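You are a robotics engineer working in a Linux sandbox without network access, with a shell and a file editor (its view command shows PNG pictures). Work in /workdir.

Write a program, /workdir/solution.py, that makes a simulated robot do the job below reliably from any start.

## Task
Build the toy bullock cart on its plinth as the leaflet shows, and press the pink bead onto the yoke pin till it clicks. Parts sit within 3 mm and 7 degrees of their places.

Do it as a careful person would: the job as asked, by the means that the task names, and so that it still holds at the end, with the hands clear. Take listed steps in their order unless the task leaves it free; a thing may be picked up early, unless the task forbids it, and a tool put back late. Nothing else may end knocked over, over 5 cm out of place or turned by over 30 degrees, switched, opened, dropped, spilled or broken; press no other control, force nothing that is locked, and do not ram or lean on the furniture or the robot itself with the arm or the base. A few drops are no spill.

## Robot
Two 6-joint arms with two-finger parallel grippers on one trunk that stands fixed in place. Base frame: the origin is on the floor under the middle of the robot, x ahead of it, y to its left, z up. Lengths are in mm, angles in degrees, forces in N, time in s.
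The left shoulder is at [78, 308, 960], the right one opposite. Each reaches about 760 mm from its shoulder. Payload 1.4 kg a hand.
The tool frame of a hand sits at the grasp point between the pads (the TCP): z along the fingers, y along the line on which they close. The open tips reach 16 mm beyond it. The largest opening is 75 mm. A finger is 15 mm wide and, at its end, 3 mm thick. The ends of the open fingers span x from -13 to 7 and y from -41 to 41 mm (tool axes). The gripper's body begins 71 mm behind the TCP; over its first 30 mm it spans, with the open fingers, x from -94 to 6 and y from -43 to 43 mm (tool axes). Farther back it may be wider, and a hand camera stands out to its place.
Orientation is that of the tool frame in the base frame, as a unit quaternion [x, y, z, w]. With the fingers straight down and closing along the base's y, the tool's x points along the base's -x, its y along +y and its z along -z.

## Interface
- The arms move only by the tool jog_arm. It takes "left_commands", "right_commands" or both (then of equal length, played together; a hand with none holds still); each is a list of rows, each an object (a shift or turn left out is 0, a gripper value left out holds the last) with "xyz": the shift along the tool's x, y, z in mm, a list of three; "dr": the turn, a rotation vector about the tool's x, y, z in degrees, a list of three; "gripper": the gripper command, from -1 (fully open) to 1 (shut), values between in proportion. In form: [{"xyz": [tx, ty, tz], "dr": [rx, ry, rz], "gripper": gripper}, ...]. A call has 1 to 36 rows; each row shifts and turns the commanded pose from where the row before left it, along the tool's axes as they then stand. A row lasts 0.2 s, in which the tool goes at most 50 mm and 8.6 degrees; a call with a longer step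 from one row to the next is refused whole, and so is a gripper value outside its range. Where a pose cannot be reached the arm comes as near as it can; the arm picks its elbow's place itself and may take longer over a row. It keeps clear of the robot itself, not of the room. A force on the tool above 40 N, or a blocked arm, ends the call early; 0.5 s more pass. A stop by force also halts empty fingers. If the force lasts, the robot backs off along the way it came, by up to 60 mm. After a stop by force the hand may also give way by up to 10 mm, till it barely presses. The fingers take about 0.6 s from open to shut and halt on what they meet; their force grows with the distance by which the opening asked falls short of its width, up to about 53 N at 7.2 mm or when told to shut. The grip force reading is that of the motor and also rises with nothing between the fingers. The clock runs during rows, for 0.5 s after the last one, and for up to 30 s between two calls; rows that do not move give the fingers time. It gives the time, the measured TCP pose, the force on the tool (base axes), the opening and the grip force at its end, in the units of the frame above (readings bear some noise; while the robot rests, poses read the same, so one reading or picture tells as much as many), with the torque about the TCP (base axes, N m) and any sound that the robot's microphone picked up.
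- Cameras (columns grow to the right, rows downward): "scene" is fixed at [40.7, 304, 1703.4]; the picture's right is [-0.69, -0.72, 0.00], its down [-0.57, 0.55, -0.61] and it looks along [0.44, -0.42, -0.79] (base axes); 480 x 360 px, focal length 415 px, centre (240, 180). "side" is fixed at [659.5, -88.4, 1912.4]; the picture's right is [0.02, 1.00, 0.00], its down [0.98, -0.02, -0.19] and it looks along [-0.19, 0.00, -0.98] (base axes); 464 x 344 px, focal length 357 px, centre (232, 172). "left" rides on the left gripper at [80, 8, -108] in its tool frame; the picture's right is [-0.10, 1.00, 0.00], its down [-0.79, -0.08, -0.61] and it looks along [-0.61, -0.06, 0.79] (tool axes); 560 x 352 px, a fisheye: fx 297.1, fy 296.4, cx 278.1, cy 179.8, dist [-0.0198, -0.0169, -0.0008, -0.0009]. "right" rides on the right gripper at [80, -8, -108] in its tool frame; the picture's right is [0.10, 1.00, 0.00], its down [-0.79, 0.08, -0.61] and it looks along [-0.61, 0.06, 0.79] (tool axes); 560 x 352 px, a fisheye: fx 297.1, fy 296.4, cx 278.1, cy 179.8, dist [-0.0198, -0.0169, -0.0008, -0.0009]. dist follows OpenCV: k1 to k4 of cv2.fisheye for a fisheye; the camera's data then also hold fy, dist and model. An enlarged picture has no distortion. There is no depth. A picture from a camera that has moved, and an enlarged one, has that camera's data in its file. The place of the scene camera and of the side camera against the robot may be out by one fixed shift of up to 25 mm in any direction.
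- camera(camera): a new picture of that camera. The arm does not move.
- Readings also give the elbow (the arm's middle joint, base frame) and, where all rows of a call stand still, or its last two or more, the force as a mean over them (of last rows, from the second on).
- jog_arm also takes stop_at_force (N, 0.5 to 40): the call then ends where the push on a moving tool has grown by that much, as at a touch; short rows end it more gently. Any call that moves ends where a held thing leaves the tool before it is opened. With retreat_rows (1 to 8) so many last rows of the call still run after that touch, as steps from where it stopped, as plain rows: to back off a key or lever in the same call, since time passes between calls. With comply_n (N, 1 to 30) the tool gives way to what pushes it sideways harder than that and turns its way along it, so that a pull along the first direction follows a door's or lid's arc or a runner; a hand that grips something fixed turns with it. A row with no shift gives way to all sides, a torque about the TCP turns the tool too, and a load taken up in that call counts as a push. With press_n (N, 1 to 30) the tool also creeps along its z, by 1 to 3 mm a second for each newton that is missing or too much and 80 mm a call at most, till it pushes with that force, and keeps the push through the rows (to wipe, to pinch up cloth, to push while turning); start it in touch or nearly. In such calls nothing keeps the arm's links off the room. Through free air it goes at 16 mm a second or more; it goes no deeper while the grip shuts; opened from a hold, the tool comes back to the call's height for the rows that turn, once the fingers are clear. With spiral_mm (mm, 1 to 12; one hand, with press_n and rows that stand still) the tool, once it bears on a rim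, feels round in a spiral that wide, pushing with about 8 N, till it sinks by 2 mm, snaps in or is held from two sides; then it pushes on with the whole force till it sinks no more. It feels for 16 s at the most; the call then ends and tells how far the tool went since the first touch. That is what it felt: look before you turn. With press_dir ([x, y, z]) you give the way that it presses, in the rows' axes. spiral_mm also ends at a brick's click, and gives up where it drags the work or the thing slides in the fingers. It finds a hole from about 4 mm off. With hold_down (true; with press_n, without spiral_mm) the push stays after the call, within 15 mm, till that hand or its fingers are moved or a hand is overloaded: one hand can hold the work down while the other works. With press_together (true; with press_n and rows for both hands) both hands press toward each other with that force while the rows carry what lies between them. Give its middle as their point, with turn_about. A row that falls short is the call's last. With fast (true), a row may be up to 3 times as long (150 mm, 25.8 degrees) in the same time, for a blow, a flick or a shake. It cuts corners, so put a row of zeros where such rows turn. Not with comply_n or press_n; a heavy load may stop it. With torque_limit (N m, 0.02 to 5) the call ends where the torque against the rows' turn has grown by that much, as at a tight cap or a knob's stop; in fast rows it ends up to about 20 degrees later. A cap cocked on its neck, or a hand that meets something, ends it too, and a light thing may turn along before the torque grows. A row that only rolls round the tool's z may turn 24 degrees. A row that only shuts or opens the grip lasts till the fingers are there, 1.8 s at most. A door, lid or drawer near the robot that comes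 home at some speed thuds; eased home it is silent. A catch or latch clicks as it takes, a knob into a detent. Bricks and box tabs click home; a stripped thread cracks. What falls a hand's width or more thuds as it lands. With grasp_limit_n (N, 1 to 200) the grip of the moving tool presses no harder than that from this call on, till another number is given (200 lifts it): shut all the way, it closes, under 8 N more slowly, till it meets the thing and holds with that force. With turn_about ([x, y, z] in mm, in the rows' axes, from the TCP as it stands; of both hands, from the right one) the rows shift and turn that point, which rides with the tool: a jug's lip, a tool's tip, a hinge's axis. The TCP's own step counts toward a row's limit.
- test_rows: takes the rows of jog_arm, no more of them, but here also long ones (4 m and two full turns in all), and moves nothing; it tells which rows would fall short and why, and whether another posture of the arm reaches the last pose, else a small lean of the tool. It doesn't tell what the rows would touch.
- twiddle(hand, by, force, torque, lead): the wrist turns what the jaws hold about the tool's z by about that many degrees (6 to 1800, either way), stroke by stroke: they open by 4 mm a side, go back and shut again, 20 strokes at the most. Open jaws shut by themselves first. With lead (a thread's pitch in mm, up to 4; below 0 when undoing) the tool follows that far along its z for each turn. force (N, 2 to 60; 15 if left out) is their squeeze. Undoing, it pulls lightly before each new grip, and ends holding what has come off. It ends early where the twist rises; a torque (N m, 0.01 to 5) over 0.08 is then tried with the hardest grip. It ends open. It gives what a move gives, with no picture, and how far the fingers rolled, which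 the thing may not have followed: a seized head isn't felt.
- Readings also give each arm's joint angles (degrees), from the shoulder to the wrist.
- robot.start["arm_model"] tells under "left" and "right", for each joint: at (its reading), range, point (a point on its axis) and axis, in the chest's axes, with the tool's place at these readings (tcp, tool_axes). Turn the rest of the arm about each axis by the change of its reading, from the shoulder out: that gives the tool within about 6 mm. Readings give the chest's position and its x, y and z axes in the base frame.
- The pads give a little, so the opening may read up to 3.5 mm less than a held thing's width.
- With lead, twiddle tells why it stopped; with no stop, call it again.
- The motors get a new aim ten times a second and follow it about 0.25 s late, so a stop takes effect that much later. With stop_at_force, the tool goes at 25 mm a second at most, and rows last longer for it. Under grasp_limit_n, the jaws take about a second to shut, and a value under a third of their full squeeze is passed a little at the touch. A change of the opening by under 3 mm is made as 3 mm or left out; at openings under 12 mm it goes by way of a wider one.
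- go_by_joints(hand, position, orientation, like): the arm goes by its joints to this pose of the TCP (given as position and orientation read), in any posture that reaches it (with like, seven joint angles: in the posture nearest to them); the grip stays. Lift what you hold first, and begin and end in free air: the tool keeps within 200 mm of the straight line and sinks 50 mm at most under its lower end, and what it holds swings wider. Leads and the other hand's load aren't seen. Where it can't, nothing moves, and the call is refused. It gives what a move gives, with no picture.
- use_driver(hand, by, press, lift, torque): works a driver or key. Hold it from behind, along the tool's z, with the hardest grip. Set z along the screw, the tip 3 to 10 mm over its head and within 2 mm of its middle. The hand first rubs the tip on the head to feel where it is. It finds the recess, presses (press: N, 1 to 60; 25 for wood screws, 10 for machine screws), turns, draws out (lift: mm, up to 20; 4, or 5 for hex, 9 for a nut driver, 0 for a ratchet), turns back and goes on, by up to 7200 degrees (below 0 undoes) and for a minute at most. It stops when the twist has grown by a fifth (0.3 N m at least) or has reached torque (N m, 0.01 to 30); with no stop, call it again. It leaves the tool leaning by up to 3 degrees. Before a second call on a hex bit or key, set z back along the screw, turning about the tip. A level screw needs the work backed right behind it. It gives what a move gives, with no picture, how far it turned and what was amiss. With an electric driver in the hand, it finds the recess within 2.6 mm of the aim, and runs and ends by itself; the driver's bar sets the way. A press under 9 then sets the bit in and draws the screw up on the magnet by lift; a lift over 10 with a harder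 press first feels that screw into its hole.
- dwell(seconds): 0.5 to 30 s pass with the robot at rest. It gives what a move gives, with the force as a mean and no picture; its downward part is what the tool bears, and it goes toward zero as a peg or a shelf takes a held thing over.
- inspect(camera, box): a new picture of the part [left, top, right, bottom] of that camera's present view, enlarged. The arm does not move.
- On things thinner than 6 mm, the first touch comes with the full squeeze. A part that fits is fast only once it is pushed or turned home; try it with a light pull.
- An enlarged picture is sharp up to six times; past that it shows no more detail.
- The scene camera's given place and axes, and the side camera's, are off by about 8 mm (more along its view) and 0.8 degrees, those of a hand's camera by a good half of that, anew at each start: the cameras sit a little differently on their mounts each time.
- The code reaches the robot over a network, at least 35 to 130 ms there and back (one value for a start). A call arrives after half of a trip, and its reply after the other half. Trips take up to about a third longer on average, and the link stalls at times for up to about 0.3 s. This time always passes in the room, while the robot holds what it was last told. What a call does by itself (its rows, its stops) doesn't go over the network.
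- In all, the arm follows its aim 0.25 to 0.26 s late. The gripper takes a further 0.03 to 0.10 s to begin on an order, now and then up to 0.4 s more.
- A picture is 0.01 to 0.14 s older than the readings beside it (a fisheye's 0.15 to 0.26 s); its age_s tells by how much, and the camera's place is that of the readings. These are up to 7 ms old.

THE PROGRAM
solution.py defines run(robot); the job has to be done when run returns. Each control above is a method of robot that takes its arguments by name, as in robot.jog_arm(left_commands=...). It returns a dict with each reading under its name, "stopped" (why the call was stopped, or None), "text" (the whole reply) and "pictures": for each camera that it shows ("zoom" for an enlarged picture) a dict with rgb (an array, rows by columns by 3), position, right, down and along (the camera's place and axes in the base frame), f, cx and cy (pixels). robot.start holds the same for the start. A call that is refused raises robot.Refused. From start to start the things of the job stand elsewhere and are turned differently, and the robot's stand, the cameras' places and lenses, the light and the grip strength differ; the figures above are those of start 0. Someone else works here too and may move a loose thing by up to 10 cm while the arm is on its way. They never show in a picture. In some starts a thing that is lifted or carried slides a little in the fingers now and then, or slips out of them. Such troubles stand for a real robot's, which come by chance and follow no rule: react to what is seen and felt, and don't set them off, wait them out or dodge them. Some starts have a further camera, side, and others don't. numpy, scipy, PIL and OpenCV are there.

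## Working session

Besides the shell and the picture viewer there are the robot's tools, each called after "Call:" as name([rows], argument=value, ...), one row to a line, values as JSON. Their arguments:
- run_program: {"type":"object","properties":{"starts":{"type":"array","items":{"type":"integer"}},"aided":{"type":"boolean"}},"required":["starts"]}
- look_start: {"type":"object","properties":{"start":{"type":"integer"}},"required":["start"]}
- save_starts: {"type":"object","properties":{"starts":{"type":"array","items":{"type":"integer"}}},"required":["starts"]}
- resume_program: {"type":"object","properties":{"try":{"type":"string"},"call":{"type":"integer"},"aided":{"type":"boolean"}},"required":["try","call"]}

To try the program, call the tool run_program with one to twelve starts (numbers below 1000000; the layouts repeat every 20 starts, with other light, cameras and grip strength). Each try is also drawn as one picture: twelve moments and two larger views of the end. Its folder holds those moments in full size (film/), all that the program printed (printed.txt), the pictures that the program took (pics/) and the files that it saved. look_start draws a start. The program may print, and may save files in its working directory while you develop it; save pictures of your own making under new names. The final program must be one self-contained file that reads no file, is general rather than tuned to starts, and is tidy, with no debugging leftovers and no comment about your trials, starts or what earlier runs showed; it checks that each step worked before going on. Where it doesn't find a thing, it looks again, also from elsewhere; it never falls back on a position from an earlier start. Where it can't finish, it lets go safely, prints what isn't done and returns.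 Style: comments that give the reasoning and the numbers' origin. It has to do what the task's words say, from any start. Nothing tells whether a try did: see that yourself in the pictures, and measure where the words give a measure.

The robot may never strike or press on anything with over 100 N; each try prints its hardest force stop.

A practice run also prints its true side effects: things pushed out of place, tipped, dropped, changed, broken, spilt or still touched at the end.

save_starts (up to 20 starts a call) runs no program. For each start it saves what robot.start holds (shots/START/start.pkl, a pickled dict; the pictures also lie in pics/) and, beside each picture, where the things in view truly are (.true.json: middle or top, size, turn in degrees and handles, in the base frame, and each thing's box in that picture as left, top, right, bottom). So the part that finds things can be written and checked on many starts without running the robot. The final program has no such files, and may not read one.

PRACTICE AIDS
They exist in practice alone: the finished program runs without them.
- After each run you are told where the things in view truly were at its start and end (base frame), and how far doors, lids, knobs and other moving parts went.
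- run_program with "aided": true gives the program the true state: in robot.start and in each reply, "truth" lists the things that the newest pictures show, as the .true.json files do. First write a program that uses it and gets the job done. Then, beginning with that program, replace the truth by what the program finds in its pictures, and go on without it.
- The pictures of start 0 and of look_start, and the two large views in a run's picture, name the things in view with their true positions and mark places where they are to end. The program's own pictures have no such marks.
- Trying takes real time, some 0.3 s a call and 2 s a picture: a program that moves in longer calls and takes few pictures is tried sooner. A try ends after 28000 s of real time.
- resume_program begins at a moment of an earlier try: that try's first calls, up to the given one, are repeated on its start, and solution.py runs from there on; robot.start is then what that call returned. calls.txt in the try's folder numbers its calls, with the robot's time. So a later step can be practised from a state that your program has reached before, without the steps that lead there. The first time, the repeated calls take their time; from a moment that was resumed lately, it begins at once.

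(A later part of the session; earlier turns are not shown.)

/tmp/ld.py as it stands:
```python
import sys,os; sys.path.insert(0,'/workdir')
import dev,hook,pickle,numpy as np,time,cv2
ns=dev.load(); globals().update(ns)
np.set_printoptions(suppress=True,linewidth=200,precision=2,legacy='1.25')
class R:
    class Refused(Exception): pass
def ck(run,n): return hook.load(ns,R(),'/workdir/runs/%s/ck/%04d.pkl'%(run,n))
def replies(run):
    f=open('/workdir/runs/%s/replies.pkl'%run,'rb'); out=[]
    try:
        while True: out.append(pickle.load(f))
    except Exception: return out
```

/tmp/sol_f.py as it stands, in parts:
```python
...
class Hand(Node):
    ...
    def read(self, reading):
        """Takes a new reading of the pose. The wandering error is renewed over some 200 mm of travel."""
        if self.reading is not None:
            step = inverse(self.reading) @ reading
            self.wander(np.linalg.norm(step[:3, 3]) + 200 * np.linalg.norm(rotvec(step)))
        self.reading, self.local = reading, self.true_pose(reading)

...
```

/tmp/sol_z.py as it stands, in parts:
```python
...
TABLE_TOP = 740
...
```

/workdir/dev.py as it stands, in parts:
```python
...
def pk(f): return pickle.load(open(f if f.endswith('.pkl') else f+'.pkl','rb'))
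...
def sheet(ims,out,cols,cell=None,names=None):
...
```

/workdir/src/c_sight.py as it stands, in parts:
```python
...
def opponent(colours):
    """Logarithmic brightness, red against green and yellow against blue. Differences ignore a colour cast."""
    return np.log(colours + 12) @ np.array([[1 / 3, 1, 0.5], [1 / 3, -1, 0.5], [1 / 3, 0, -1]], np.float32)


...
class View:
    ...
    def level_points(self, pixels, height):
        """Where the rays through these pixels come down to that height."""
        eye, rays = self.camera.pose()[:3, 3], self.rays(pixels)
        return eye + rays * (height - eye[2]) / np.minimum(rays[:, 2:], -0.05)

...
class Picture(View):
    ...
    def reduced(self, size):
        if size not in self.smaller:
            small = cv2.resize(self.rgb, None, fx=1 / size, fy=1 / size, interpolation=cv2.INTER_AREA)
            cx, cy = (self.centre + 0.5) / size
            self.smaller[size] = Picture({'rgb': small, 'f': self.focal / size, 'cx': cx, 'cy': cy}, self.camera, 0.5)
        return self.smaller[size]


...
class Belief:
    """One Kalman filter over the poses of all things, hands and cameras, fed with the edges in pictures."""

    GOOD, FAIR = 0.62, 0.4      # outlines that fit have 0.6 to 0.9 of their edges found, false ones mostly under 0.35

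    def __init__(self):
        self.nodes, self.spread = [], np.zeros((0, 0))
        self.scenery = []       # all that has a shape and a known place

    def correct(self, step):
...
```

View /workdir/v/a.png

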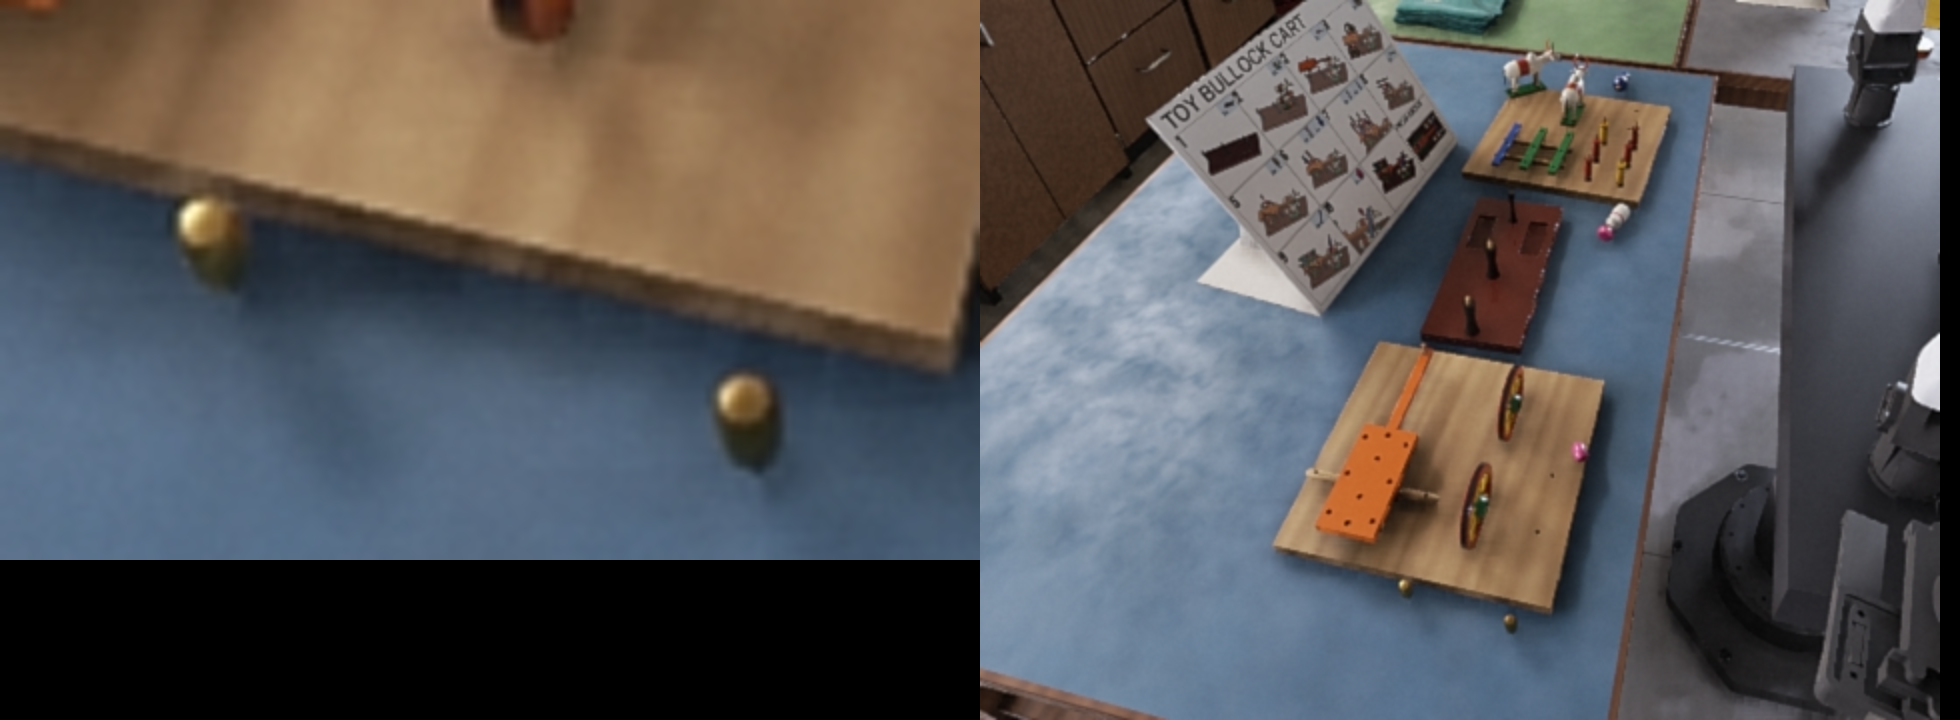

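```bash
cd /workdir && cat > /tmp/t1.py <<'E'
exec(open('/tmp/ld.py').read())
job=ck('025_start2',0); W=job.world
rs=replies('025_start2'); ims=[]
for n in (3,4,5,6):
    picture=Picture(rs[n][2]['pictures']['zoom'],job.cameras[0])
    hue = opponent(picture.reduced(2).rgb)[..., 1:]
    blue = cv2.morphologyEx(np.uint8(np.all((hue < (-0.05, -0.07)) & (hue > -0.5), -1)), cv2.MORPH_OPEN, np.ones((5, 5)))
    _, labels, sizes, _ = cv2.connectedComponentsWithStats(blue)
    im=cv2.resize(rs[n][2]['pictures']['zoom']['rgb'],blue.shape[::-1]).copy()
    for label in np.flatnonzero(sizes[1:, 4] > 0.02 * blue.size):
        patch = picture.level_points(2 * np.argwhere(labels == label + 1)[:, ::-1] + 0.5, TABLE_TOP)
        ok=np.mean(np.all(abs(patch[:, :2] - (600, 0)) < (250, 500), 1)); print(n,ok,patch.min(0),patch.max(0))
        im[labels==label+1,0 if ok>.1 else 1]=255
    ims.append(cv2.resize(im,None,fx=2,fy=2))
dev.sheet(ims,'a',2)
E
python /tmp/t1.py; cat t_survey.py; sed -n 1,60p src/c_sight.py
```

```text
3 0.7375187844381366 [ 597.62 -638.72  740.  ] [955.65  10.5  740.  ]
3 0.5027837259100643 [ 308.45 -643.31  740.  ] [589.01 -44.69 740.  ]
4 0.9991693202270525 [ 600.5  -431.88  740.  ] [855.27 342.7  740.  ]
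4 0.6495716034271726 [ 304.79 -521.61  740.  ] [507.28 256.56 740.  ]
5 0.44804253262445626 [ 301.38 -179.82  740.  ] [1171.73  604.98  740.  ]
6 0.39851172679556174 [ 301.9  -640.96  740.  ] [1170.64  604.91  740.  ]
import sys,time; sys.path.insert(0,'/workdir')
from dev import *
from kin0 import picT
globals().update(load('e'))
W0=World(); mem=W0.remember()
cam=Node(W0,'scene'); mem=W0.remember()
def survey(s,cn='scene',verbose=False):
    W=W0; W.restore(mem); d='/workdir/runs/%s_start%d/'%('010' if s<10 else '011',s); t0=time.time()
    P={k:pk(d+cn+'_'+k)['pic'] for k in 'LMR'}
    T=picT(P['L']); cam.put(None,frame(Rotation.from_matrix(T[:3,:3]).as_matrix(),T[:3,3]),.8,14)
    pics={k:Picture(P[k],cam) for k in P}
    for k in P: pics[k].raw=P[k]['rgb']
    raw=pk('/workdir/shots/%d/start'%s)['pictures'][cn]; pw=Picture(raw,cam); pw.raw=raw['rgb']; pics['W']=pw
    W.see_table(pics.values()); res={}
    odds={k:Odds(pics[k],W.scenery) for k in P}; O=list(odds.values())
    reg=lambda x0,x1,y0,y1:(lambda p:(p[...,0]>x0)&(p[...,0]<x1)&(p[...,1]>y0)&(p[...,1]<y1))
    del DEBUG[:]
    res['lt']=W.find(W.left_tray,O,reg(350,750,100,500))
    res['rt']=W.find(W.right_tray,O,reg(350,750,-550,-150))
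    res['pl']=W.find(W.plinth,O,reg(300,750,-250,200))
    for k in P: W.track(pics[k],[t for t in W.scenery if t is not W.table])
    res['lf']=W.find(W.leaflet,[Odds(pw,W.scenery)],lambda p:(p[...,0]>700)&(p[...,0]<1100)&(abs(p[...,1])<500))
    W.see_table(pics.values()); O=[Odds(pics[k],W.scenery) for k in P]
    t1=time.time()
    for th in W.parts[len(W.racked):]: W.find(th,O,reg(250,850,-750,650))
    out='%d %.1f %.1f '%(s,t1-t0,time.time()-t1)+' '.join(k for k,v in res.items() if not v)+' missing: '+' '.join(t.name for t in W.parts if t not in W.scenery)
    for t in truth(s):
        for nm in('plinth','bed','linchpin','bullock','churn'):
            if t['name'].endswith(nm):
                c=[(np.linalg.norm(p.middle()[:2]-t['centre'][:2]),np.degrees(np.arccos(min(1,p.pose()[2,2]))),np.degrees(np.arctan2(p.pose()[1,0],p.pose()[0,0]))) for p in W.scenery if p.name==nm]
                if c:
                    e,tl,yw=min(c); yw=(yw-t['yaw']+180)%360-180
                    if e>30 or abs(tl-t['tilt'])>20 or (nm in('plinth','bed','bullock') and t['tilt']<5 and abs(yw)>8): out+=' | %s off %.0f tilt %.0f/%.0f yaw %.0f'%(nm,e,tl,t['tilt'],yw)
    out+=' table %s %s'%(carry(W.table.pose(),W.table.shape.points.min(0)*[1,0,0])[0].round(),(W.table.shape.points[:,1].min().round(),W.table.shape.points[:,1].max().round()))
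    print(out.replace('np.float64',''),flush=True)
    if verbose:
        for n,a,b,c,m in DEBUG: print('   %-10s %7.0f %.2f %7.0f'%(n,a,b,c),m.round())
    return pics
if __name__=='__main__':
    ss=[int(a) for a in sys.argv[2:]]; ims=[]
    for s in ss:
        pics=survey(s,sys.argv[1],len(ss)==1)
        ims+=[overlay(W0,pics[k],W0.scenery,flip=False) for k in 'LMRW']
    sheet(ims,'out',2 if len(ss)==1 else 4,760 if len(ss)==1 else 480)


# ---------------------------------------------------------------- belief: where things are, and how sure that is

class Node:
    """A frame that hangs on a parent frame. Its uncertain numbers are a slice of the belief's state."""

    def __init__(self, belief, name, shape=None, size=6):
        self.belief, self.name, self.shape = belief, name, shape
        self.parent, self.local = None, np.eye(4)
        self.slots = slice(len(belief.spread), len(belief.spread) + size)
        belief.spread = np.pad(belief.spread, (0, size))
        belief.nodes.append(self)

    def pose(self):
        return self.local if self.parent is None else self.parent.pose() @ self.local

    def middle(self):
        return carry(self.pose(), self.shape.middle)

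    def rides_on(self, other):
        return self is other or (self.parent is not None and self.parent.rides_on(other))

    def motion(self):
        """How each number of the state turns and shifts this frame (about the base frame's origin)."""
        motion = np.zeros((6, len(self.belief.spread))) if self.parent is None else self.parent.motion()
        if self.slots.stop > self.slots.start:
            motion[:, self.slots] += adjoint(self.pose())
        return motion

    def correct(self, step):
        self.local = self.local @ small_pose(step)

    def put(self, parent, local, degrees, mm):
        """Forgets all that was known: the frame now stands at that pose on the parent, give or take so much."""
        self.parent, self.local = parent, local
        self.belief.spread[self.slots], self.belief.spread[:, self.slots] = 0, 0
        self.loosen(degrees, mm)

    def loosen(self, degrees, mm, about=None):
        """Allows for a chance turn and shift: one figure each, or three along the parent's axes."""
        if about is None:
            about = np.zeros(3) if self.shape is None else self.shape.middle
        axes = adjoint(frame(self.local[:3, :3].T, about)) * np.r_[np.ones(3) * degrees * DEG, np.ones(3) * mm]
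        self.belief.spread[self.slots, self.slots] += axes @ axes.T

    def hand_over(self, parent):
        """Hangs the frame on another parent where it stands; what is known of its pose is kept."""
        pose, change = self.pose(), np.eye(len(self.belief.spread))
        motion = self.motion() - (0 if parent is None else parent.motion())
        change[self.slots] = adjoint(inverse(pose)) @ motion
        self.belief.spread = change @ self.belief.spread @ change.T
        self.parent, self.local = parent, pose if parent is None else inverse(parent.pose()) @ pose

    def motion_against(self, other, point):
        """As motion, but relative to another frame and about a point."""
        return adjoint(shift(-point)) @ (self.motion() - (0 if other is None else other.motion()))

    def doubt(self, other, point):
        """The covariance of one of its points relative to another frame."""
```

View /workdir/v/a.png

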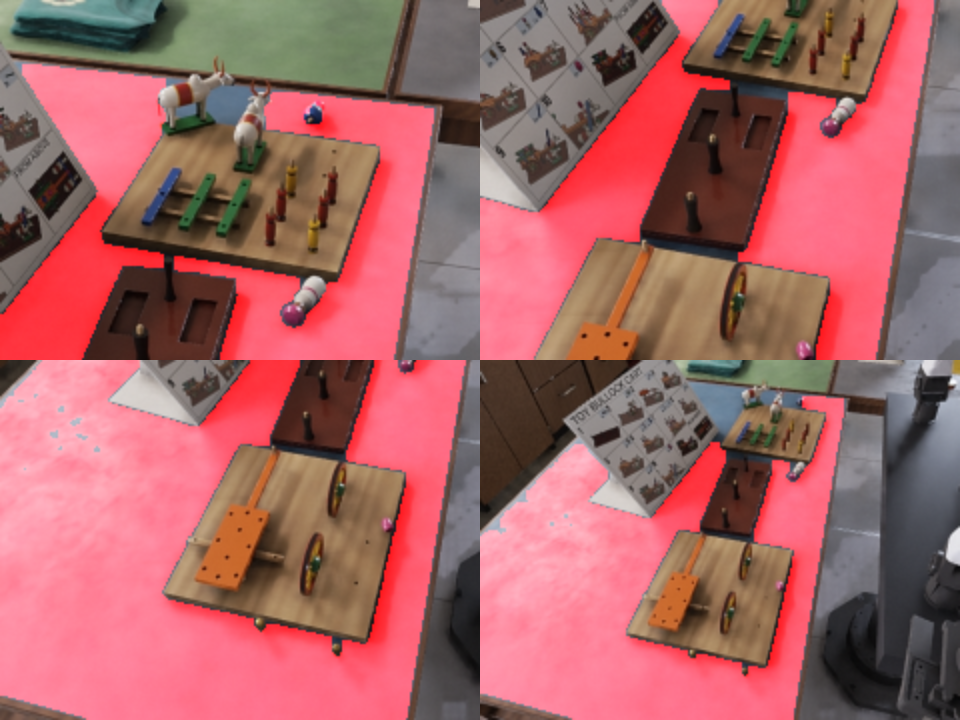

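```bash
cd /workdir && cat t_plan.py | head -80; sed -n 60,350p src/c_sight.py
```

```text
import sys,time; sys.path.insert(0,'/workdir')
from dev import *
globals().update(load('g'))
t=time.time(); W=World(); print('world',time.time()-t, len(HAND_BALLS))
for n,k in W.kinds.items():
    if k.pinches:
        t=time.time(); g=Grasps(k); print(n,g.tools.shape[:2],np.unique(g.widths.round(1)),'%.1f s'%(time.time()-t))
        """The covariance of one of its points relative to another frame."""
        motion = self.motion_against(other, point)[3:]
        return motion @ self.belief.spread @ motion.T


def opponent(colours):
    """Logarithmic brightness, red against green and yellow against blue. Differences ignore a colour cast."""
    return np.log(colours + 12) @ np.array([[1 / 3, 1, 0.5], [1 / 3, -1, 0.5], [1 / 3, 0, -1]], np.float32)


PAINT_TABLE = np.array(list(PAINTS.values()), np.float32)
PAINT_COLOUR = opponent(PAINT_TABLE[:, :3])


class View:
    """The geometry of an enlarged picture, taken or only planned; those have no distortion."""

    def __init__(self, camera, focal, centre, size):
        self.camera, self.focal, self.centre, self.size = camera, focal, np.array(centre), np.array(size)

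    def project(self, points):
        """Pixels and depths of points."""
        seen = carry(inverse(self.camera.pose()), points)
        return seen[..., :2] / np.maximum(seen[..., 2:], 1) * self.focal + self.centre, seen[..., 2]

    def rays(self, pixels):
        return unit(np.c_[(pixels - self.centre) / self.focal, np.ones(len(pixels))]) @ self.camera.pose()[:3, :3].T

    def level_points(self, pixels, height):
        """Where the rays through these pixels come down to that height."""
        eye, rays = self.camera.pose()[:3, 3], self.rays(pixels)
        return eye + rays * (height - eye[2]) / np.minimum(rays[:, 2:], -0.05)

    def holds(self, pixels, margin=0):
        return np.all((pixels >= margin) & (pixels <= self.size - 1 - margin), -1)

    def may_show(self, thing):
        pixel, depth = self.project(thing.middle())
        reach = thing.shape.reach
        return depth > -reach and (depth < 1.5 * reach or self.holds(pixel, -1.5 * self.focal * reach / depth))


class Picture(View):
    def __init__(self, data, camera, blur=0.8):
        super().__init__(camera, data['f'], (data['cx'] - 0.5, data['cy'] - 0.5), data['rgb'].shape[1::-1])
        self.rgb, self.smaller = cv2.GaussianBlur(data['rgb'].astype(np.float32), (0, 0), blur), {1: self}
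        # Most of a picture is plain, so the median change of colour is its grain.
        self.grain = max(1.2, np.median(np.linalg.norm(self.rgb[::5, 2::3] - self.rgb[::5, :-2:3], axis=-1)) ** 0.6 * 1.25)

    def reduced(self, size):
        if size not in self.smaller:
            small = cv2.resize(self.rgb, None, fx=1 / size, fy=1 / size, interpolation=cv2.INTER_AREA)
            cx, cy = (self.centre + 0.5) / size
            self.smaller[size] = Picture({'rgb': small, 'f': self.focal / size, 'cx': cx, 'cy': cy}, self.camera, 0.5)
        return self.smaller[size]


def sample(image, pixels):
    pixels = pixels.astype(np.float32)
    return cv2.remap(image, pixels[..., 0], pixels[..., 1], cv2.INTER_LINEAR, borderMode=cv2.BORDER_REPLICATE)


class Edges:
    """The edge points of one thing that should show in a picture, with the paints on their two sides."""

    REACH = 9       # pixels searched on either side

    def __init__(self, picture, thing, stage, number, count):
        self.picture, self.thing, self.middle = picture, thing, thing.middle()
        pose, camera = thing.pose(), picture.camera.pose()
        eye = camera[:3, 3]
        points, tangents, shows, lengths = thing.shape.outline(carry(inverse(pose), eye))
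        index = np.flatnonzero(shows)
        points = carry(pose, points[index])
        pixels, depths = picture.project(points)
        runs = picture.project(points + 0.1 * tangents[index] @ pose[:3, :3].T)[0] - pixels
        lengths = 10 * np.linalg.norm(runs, axis=1) * lengths[index] * (picture.holds(pixels, 4) & (depths > 30))
        keep = thing.shape.lots[index] < lengths / max(3, lengths.sum() / count)
        index, points, pixels, depths = index[keep], points[keep], pixels[keep], depths[keep]
        normals = unit(runs[keep][:, ::-1] * [1, -1])

        # One ray through each point tells whether it is hidden, one on either side what lies there.
        hits = stage.cast(picture.rays(np.vstack([pixels, pixels - 1.3 * normals, pixels + 1.3 * normals])))
        distance, owner, paint, facing = (hit.reshape(3, len(points), *hit.shape[1:]) for hit in hits)
        behind = distance - np.linalg.norm(points - eye, axis=1)
        slack = 1 + 8 * depths / picture.focal
        own = (owner[1:] == number) & (abs(behind[1:]) < 2.5 * slack)
        differs = (paint[1] != paint[2]) | (dot(facing[1], facing[2]) < np.cos(28 * DEG)) | (own[0] != own[1])
        keep = (behind[0] > -0.6) & own.any(0) & differs & np.all(own | (behind[1:] > -slack), 0)
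        self.index, self.points, self.pixels, self.normals = index[keep], points[keep], pixels[keep], normals[keep]
        self.paints, self.scale = paint[1:, keep], picture.focal / depths[keep]
        self.outward = (own[0] * 1.0 - own[1])[keep]

        # How each point moves in the picture, and along its normal, as the thing turns about its middle and shifts.
        slope = np.dstack([np.tile(np.eye(2), (len(self), 1, 1)), (picture.centre - self.pixels) / picture.focal])
        slope = slope * self.scale[:, None, None] @ camera[:3, :3].T
        self.flow = np.dstack([np.cross((self.points - self.middle)[:, None], slope), slope])
        self.rows = (self.normals[..., None] * self.flow).sum(1)
        self.jump = PAINT_COLOUR[self.paints[1]] - PAINT_COLOUR[self.paints[0]]
        self.vary = np.sqrt((PAINT_TABLE[self.paints, 3:] ** 2).sum(0))
        self.plain = (self.paints[0] == self.paints[1])      # a mere crease may not show at all
        self.vary[self.plain] = 0.5, 0.15
        self.worth = np.where(self.plain, 0.25, 1.0)

    def __len__(self):
        return len(self.points)

    def likeness(self, jumps):
        """From 0 to 1: how like the expected edge these changes of colour are (points, candidates, 3)."""
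        hue, expected = jumps[..., 1:], self.jump[:, None, 1:]
        # Glare and shade wash hues out, so a good part of the expected change of hue is enough.
        share = np.clip(dot(hue, expected) / (dot(expected, expected) + 1e-6), 0.45, 1.1)
        miss = hue - share[..., None] * expected
        odd = dot(miss, miss) / self.vary[:, 1:] ** 2 + ((jumps[..., 0] - 0.8 * self.jump[:, :1]) / self.vary[:, :1]) ** 2
        strength = jumps[..., 0] ** 2 + 2 * dot(hue, hue)
        faint = 0.004 + 0.03 * (self.jump[:, :1] ** 2 + 2 * dot(expected, expected)) * (self.paints.min(0) > 0)[:, None]
        return strength / (strength + faint) / (1 + odd / 6) ** 3

    def measure(self):
        """Finds, along each normal, the places where the colour changes fastest."""
        offsets = np.arange(-self.REACH - 2, self.REACH + 3)
        line = self.pixels[:, None] + offsets[:, None] * self.normals[:, None]
        sideways = (self.normals[:, ::-1] * [1.2, -1.2])[:, None]
        colours = sum(sample(self.picture.rgb, line + k * sideways) for k in (-1, 0, 1)) / 3
        # Glare turns any paint white; where it lies on both sides, no edge can show.
        glare = colours[:, [self.REACH - 1, self.REACH + 5]].min(-1) > 185
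        self.vary[glare.any(1)] = 1, 0.5
        self.worth[glare.all(1)] = 0.1
        change = colours[:, 2:] - colours[:, :-2]
        grey = change.mean(-1, keepdims=True)
        change = np.linalg.norm(grey + 1.5 * (change - grey), axis=-1)
        before, here, after = change[:, :-2], change[:, 1:-1], change[:, 2:]
        peak = (here > before) & (here >= after) & self.picture.holds(line[:, 2:-2], 2)
        self.places = offsets[2:-2] + peak * 0.5 * (after - before) / np.maximum(2 * here - before - after, 1e-6)
        colours = opponent(colours)
        self.weights = peak * self.likeness(colours[:, 4:] - colours[:, :-4]) / (1 + (4 * self.picture.grain / (here + 0.01)) ** 4)

    def evidence(self, move, blur):
        """What the edges found near the places expected after that move say, as information matrix and vector."""
        miss = self.places - (self.rows @ move)[:, None]
        chances = self.weights * np.exp(-0.5 * (miss / blur) ** 2)
        total = chances.sum(1)
        self.trust = total / (total + 0.08)
        self.support = self.trust @ self.worth / self.worth.sum()
        return self.weigh(self.trust, dot(chances, self.places) / (total + 1e-9), blur)

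    def weigh(self, trust, offsets, blur):
        # The model's own faults don't average out, so many points count for no more than forty.
        weights = trust * np.sqrt(self.worth) / (0.25 * blur ** 2 + (0.12 * self.scale) ** 2) * min(1, 40 / len(self))
        # Blur makes an outline half a pixel too fat or thin, and a model's size is known to 0.7 % only;
        # neither must be taken for nearness.
        rows = np.c_[self.rows, 0.5 * self.outward, 0.007 * dot(self.normals, self.pixels - self.pixels.mean(0))]
        matrix, vector = rows.T * weights @ rows, rows.T * weights @ offsets
        tie = matrix[:6, 6:] @ np.linalg.inv(matrix[6:, 6:] + np.eye(2))
        matrix, vector = matrix[:6, :6] - tie @ matrix[6:, :6], vector[:6] - tie @ vector[6:]
        # Nor does any outline tell a pose better than to 0.1 mm, and 0.25 mm at its ends.
        seen = self.points.mean(0)
        faults = adjoint(shift(seen - self.middle)) * np.repeat([0.25 / np.linalg.norm(self.points - seen, axis=1).max(), 0.1], 3)
        damp = np.linalg.inv(np.eye(6) + matrix @ faults @ faults.T)
        return damp @ matrix, damp @ vector

    def agreement(self, colours, moves, step):
        """How much of the outline meets edges in a blurred picture, for each set of moves (points, sets, 2)."""
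        pixels, across = self.pixels[:, None] + moves, (0.7 * step + 1) * self.normals[:, None]
        scores = self.likeness(sample(colours, pixels + across) - sample(colours, pixels - across))
        return self.worth @ np.where(self.picture.holds(pixels), scores, 0.15)


class Belief:
    """One Kalman filter over the poses of all things, hands and cameras, fed with the edges in pictures."""

    GOOD, FAIR = 0.62, 0.4      # outlines that fit have 0.6 to 0.9 of their edges found, false ones mostly under 0.35

    def __init__(self):
        self.nodes, self.spread = [], np.zeros((0, 0))
        self.scenery = []       # all that has a shape and a known place

    def correct(self, step):
        for node in self.nodes:
            if step[node.slots].any():
                node.correct(step[node.slots])

    def remember(self):
        return [(node, dict(vars(node))) for node in self.nodes], self.spread.copy(), list(self.scenery)

    def restore(self, memory):
        for node, state in memory[0]:
            vars(node).update(state)
        self.spread, self.scenery = memory[1].copy(), list(memory[2])

    def edges(self, picture, things, count):
        shown = [thing for thing in self.scenery if picture.may_show(thing)]
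        stage = Stage([(thing.shape, thing.pose()) for thing in shown], picture.camera.pose()[:3, 3])
        edges = [Edges(picture, thing, stage, shown.index(thing), count) for thing in things if thing in shown]
        return [e for e in edges if e.worth.sum() >= 8]

    def foresee(self, view, things):
        """Narrows the belief as a picture would in which the usual share of edges is found."""
        for e in self.edges(view, things, 80):
            motion, matrix = e.thing.motion_against(view.camera, e.middle), e.weigh(0.6, np.zeros(len(e)), 1.2)[0]
            reach = self.spread @ motion.T
            self.spread = self.spread - reach @ np.linalg.solve(np.eye(6) + matrix @ motion @ reach, matrix) @ reach.T

    def track(self, picture, things):
        """Corrects the belief by a picture. Returns the edges of each thing that should show."""
        moved = self.rough_fit(picture, things)
        moved, self.spread, edges = self.fit(picture, things, self.spread, moved,
                                             [(3.5, 3, 2.5, 2), (2.5, 1.8, 1.4), (1.5, 1.2, 1.2)], 450)
        return edges

    def fit(self, picture, things, spread, moved, rounds, count):
        """An iterated Kalman update, begun that far from the prior. Each round finds the edges anew and then
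        narrows down on them. Returns the whole step made in the state, the new covariance and the edges."""
        for blurs in rounds:
            edges = self.edges(picture, things, count)
            if not edges:
                self.correct(-moved)
                return 0 * moved, spread, []
            for e in edges:
                e.measure()
            motion = np.vstack([e.thing.motion_against(picture.camera, e.middle) for e in edges])
            reach = spread @ motion.T
            doubt, start, move = motion @ reach, -motion @ moved, np.zeros(len(motion))
            for blur in blurs:
                matrix, vector = np.zeros_like(doubt), np.zeros_like(move)
                for k, e in enumerate(edges):
                    own = slice(6 * k, 6 * k + 6)
                    evidence = e.evidence(move[own], blur)
                    if e.support > self.FAIR - 0.05 * blur:
                        matrix[own, own], vector[own] = evidence
                gain = np.linalg.inv(np.eye(len(move)) + matrix @ doubt)
                pull = gain @ (vector - matrix @ start)
                move = start + doubt @ pull
            self.correct(reach @ pull - moved)
            moved = reach @ pull
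        spread = spread - reach @ gain @ matrix @ reach.T
        return moved, (spread + spread.T) / 2, edges

    def rough_fit(self, picture, things):
        """Brings the outlines to within a few pixels. Returns the step made in the state.

        Each thing in turn, the plainest first, is slid over the picture as far as its doubt allows, with all
        that would have to move along. The best few places are tried out in a reduced picture."""
        moved, spread, done = np.zeros(len(self.spread)), self.spread, set()
        edges = self.edges(picture, things, 100)
        while any(e.thing not in done for e in edges):
            leader = max((e for e in edges if e.thing not in done), key=lambda e: e.worth.sum() * np.ptp(e.pixels, axis=0).min())
            done.add(leader.thing)
            motions = {e: e.thing.motion_against(picture.camera, e.middle) for e in edges}
            slide = leader.flow.mean(0) @ motions[leader]
            doubt = slide @ spread @ slide.T
            rows = leader.rows @ motions[leader]
            scatter = np.sqrt(np.quantile(dot(rows @ spread, rows), 0.8))
            if scatter < 2.5:
                continue
            radius = min(3.5 * np.sqrt(np.linalg.eigvalsh(doubt)[-1]) + 3, 250)
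            step = np.clip(radius / 11, 1.5, max(1.5, np.ptp(leader.pixels, axis=0).max() / 20, radius / 25))
            shifts = step * (np.argwhere(np.ones((2 * int(radius / step) + 1,) * 2)) - int(radius / step))
            doubt += np.eye(2) * (step / 2) ** 2
            far = dot(shifts @ np.linalg.inv(doubt), shifts)
            shifts, far = shifts[far < 14], far[far < 14]
            states = spread @ slide.T @ np.linalg.inv(doubt)
            group = []
            for e in edges:
                own = e.flow.mean(0) @ motions[e]
                if e is leader or np.trace(own @ states @ doubt @ (own @ states).T) > 0.75 * np.trace(own @ spread @ own.T):
                    group.append(e)
            colours = opponent(cv2.GaussianBlur(picture.rgb, (0, 0), 0.45 * step))
            scores = sum(e.agreement(colours, np.swapaxes(e.flow @ (motions[e] @ states) @ shifts.T, 1, 2), step) for e in group)
            scores = scores / sum(e.worth.sum() for e in group) - 0.003 * far
            usual, top, tries = np.median(scores), scores.max(), []
            sizes = [size for size in (4, 2) if scatter > 3 * size and np.ptp(leader.pixels, axis=0).max() > 25 * size] + [1]
            group = [e.thing for e in group]
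            while len(tries) < 3 and scores.max() >= top - 0.35 * (top - usual):
                best = np.argmax(scores)
                scores[np.linalg.norm(shifts - shifts[best], axis=1) < 3.5 * step] = -1
                tried = states @ shifts[best]
                self.correct(tried)
                for size in sizes:
                    tried, after, found = self.fit(picture.reduced(size), group, spread, tried, [(4, 3, 2.5, 2, 1.5)], 120)
                support = sum(e.support * e.worth.sum() for e in found) / (sum(e.worth.sum() for e in found) + 3)
                tries.append((support - 0.003 * far[best], tried, after))
                self.correct(-tried)
                if support > self.GOOD:
                    break
            support, tried, after = max(tries, key=lambda one: one[0])
            if support > self.FAIR:
                self.correct(tried)
                moved, spread = moved + tried, after
                edges = self.edges(picture, things, 100)
        return moved
```

```bash
cd /workdir && cat > /tmp/t1.py <<'E'
exec(open('/tmp/ld.py').read())
LL=dev.pk('/workdir/layouts')
print(LL[0]['tb'])
def yaw(T): return np.degrees(np.arctan2(T[1,0],T[0,0]))
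for s in range(20):
    L=LL[s]; f=lambda k:'(%4.0f %4.0f %4.0f)'%(*L[k][1][:2,3],yaw(L[k][1])) if k in L else 'none'
    print(s,'edge %.0f y %.0f..%.0f'%(L['tb'][1][0],L['tb'][1][1],L['tb'][2][1]),'L',f(2),'R',f(3),'P',f(4),' '.join('%s(%.0f %.0f %.1f)'%(L[k][0][:3],*L[k][1][:2,3],L[k][1][2,2]) for k in range(17,24) if k in L))
E
python /tmp/t1.py
```

```text
('tb', array([ 366.86, -615.97,   -1.  ]))Traceback (most recent call last):
  File "/tmp/t1.py", line 7, in <module>
    print(s,'edge %.0f y %.0f..%.0f'%(L['tb'][1][0],L['tb'][1][1],L['tb'][2][1]),'L',f(2),'R',f(3),'P',f(4),' '.join('%s(%.0f %.0f %.1f)'%(L[k][0][:3],*L[k][1][:2,3],L[k][1][2,2]) for k in range(17,24) if k in L))
                                                                  ~~~~~~~^^^
IndexError: tuple index out of range
```

```bash
cd /workdir && sed -i "s/,L\['tb'\]\[2\]\[1\]),/,0),/" /tmp/t1.py && python /tmp/t1.py
```

```text
('tb', array([ 366.86, -615.97,   -1.  ]))
0 edge 367 y -616..0 L ( 546  216    0) R ( 555 -387    5) P ( 581  -77  -90) bul(689 -438 1.0) bul(505 -545 0.6) dri(442 -550 0.0) chu(378 -361 -0.1) bea(487 65 0.0) lin(542 373 1.0) lin(416 55 1.0)
1 edge 326 y -570..0 L ( 540  287    4) R ( 555 -335    5) P ( 547  -51 -168) bul(549 -448 1.0) bul(688 -392 1.0) dri(394 -297 -0.0) chu(366 -361 -0.2) bea(411 125 0.1) lin(442 191 1.0) lin(537 113 1.0)
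2 edge 292 y -519..0 L ( 495  314    0) R ( 500 -304   -3) P ( 533   16  -88) bul(609 -426 1.0) bul(510 -366 1.0) dri(386 -140 0.0) chu(453 -478 -0.2) bea(356 293 -0.1) lin(386 473 1.0) lin(490 464 1.0)
3 edge 327 y -634..0 L ( 550  215   -1) R ( 499 -378   -1) P ( 536 -126  179) bul(623 -451 1.0) bul(510 -440 1.0) dri(389 -525 0.1) chu(691 -545 1.0) bea(429 286 1.0) lin(503 370 1.0) lin(469 56 1.0)
4 edge 349 y -585..0 L ( 546  265    0) R ( 542 -338   -1) P ( 588  -34  -94) bul(622 -497 0.0) bul(482 -504 -0.0) dri(697 -287 0.0) chu(454 -386 1.0) bea(421 250 0.3) lin(425 423 0.0) lin(376 106 0.0)
5 edge 393 y -566..0 L ( 604  255    1) R ( 582 -303   13) P ( 569  -23 -173) bul(629 -364 1.0) bul(521 -419 1.0) dri(489 -467 -0.0) chu(606 -494 1.0) bea(499 216 0.1) lin(529 416 1.0) lin(445 373 1.0)
6 edge 336 y -619..0 L ( 552  210    2) R ( 552 -381   -4) P ( 483  -84   38) bul(548 -470 1.0) bul(712 -537 0.1) dri(422 -607 -0.0) chu(379 -358 -0.1) bea(464 96 -0.0) lin(396 226 1.0) lin(525 372 0.0)
7 edge 294 y -542..0 L ( 494  315    0) R ( 503 -293   -1) P ( 521   11   95) bul(466 -355 1.0) dri(369 -445 -0.0) chu(417 -342 1.0) bea(353 216 0.4) lin(385 380 1.0) lin(505 472 1.0)
8 edge 280 y -513..0 L ( 498  353   -2) R ( 472 -279    1) P ( 481   38  -92) bul(644 -367 0.1) bul(515 -377 1.0) dri(398 -441 -0.0) chu(388 -330 1.0) bea(627 196 0.3) lin(358 173 1.0) lin(333 404 0.0)
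9 edge 233 y -471..0 L ( 443  365    0) R ( 453 -258    4) P ( 455   43  -89) bul(341 -96 0.0) bul(540 -348 1.0) dri(380 -367 1.0) chu(271 -255 -0.1) bea(388 -422 0.0) lin(481 214 1.0) lin(462 517 1.0)
10 edge 301 y -469..0 L ( 496  364   -0) R ( 504 -235    2) P ( 510   71  -91) bul(617 -360 1.0) bul(349 -329 0.0) dri(545 -376 0.1) chu(421 -289 1.0) bea(410 381 -0.0) lin(409 205 1.0) lin(373 522 1.0)
11 edge 284 y -633..0 L ( 503  236    0) R ( 482 -387    5) P ( 480 -100 -169) bul(489 -488 1.0) bul(613 -439 1.0) dri(394 -550 -0.0) chu(401 -442 1.0) bea(420 71 0.0) lin(522 81 0.0) lin(428 372 1.0)
12 edge 233 y -523..0 L ( 445  316    0) R ( 445 -287   -0) P ( 473   11  -89) bul(570 -384 1.0) bul(604 -197 0.0) dri(329 -439 -0.0) chu(256 -263 -0.3) bea(324 373 0.2) lin(348 467 1.0) lin(304 470 1.0)
13 edge 326 y -529..0 L ( 542  315    1) R ( 528 -288    0) P ( 510   15  105) bul(431 -387 1.0) bul(615 -420 1.0) dri(458 -479 0.1) chu(426 -443 1.0) bea(362 186 0.0) lin(484 464 1.0) lin(423 474 1.0)
14 edge 320 y -524..0 L ( 549  313   -0) R ( 544 -287   -0) P ( 542    5  135) bul(507 -436 1.0) bul(672 -318 1.0) dri(368 -435 0.1) chu(459 -337 1.0) bea(456 216 0.0) lin(382 323 0.0) lin(405 470 1.0)
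15 edge 346 y -476..0 L ( 558  378   -5) R ( 534 -228    1) P ( 544   66 -158) bul(592 -272 1.0) bul(514 -386 1.0) dri(661 -381 0.1) chu(447 -279 1.0) bea(419 234 0.0) lin(492 206 1.0) lin(485 546 0.0)
16 edge 248 y -521..0 L ( 447  322   -3) R ( 460 -292   -3) P ( 480   20  -90) bul(442 -436 0.0) bul(587 -465 0.6) dri(338 -444 -0.0) chu(270 -368 -0.1) bea(317 495 0.0) lin(339 393 1.0) lin(325 159 1.0)
17 edge 238 y -504..0 L ( 448  316   -0) R ( 441 -294   -3) P ( 457   21  -94) bul(452 -358 1.0) bul(603 -363 0.6) dri(356 -133 -0.0) chu(376 -468 -0.2) bea(567 157 0.1) lin(299 282 1.0) lin(309 163 1.0)
18 edge 329 y -469..0 L ( 544  373   -3) R ( 547 -237    0) P ( 520   62  -89) bul(691 -389 1.0) bul(510 -340 1.0) dri(380 -388 0.0) chu(370 -307 -0.1) bea(666 204 -0.0) lin(504 537 0.0) lin(402 362 1.0)
19 edge 356 y -575..0 L ( 543  265    1) R ( 548 -286   -1) P ( 549  -22  178) bul(723 -393 0.0) bul(546 -343 1.0) dri(433 -432 0.1) chu(365 -248 -0.1) bea(446 124 0.4) lin(397 335 1.0) lin(404 422 1.0)
```

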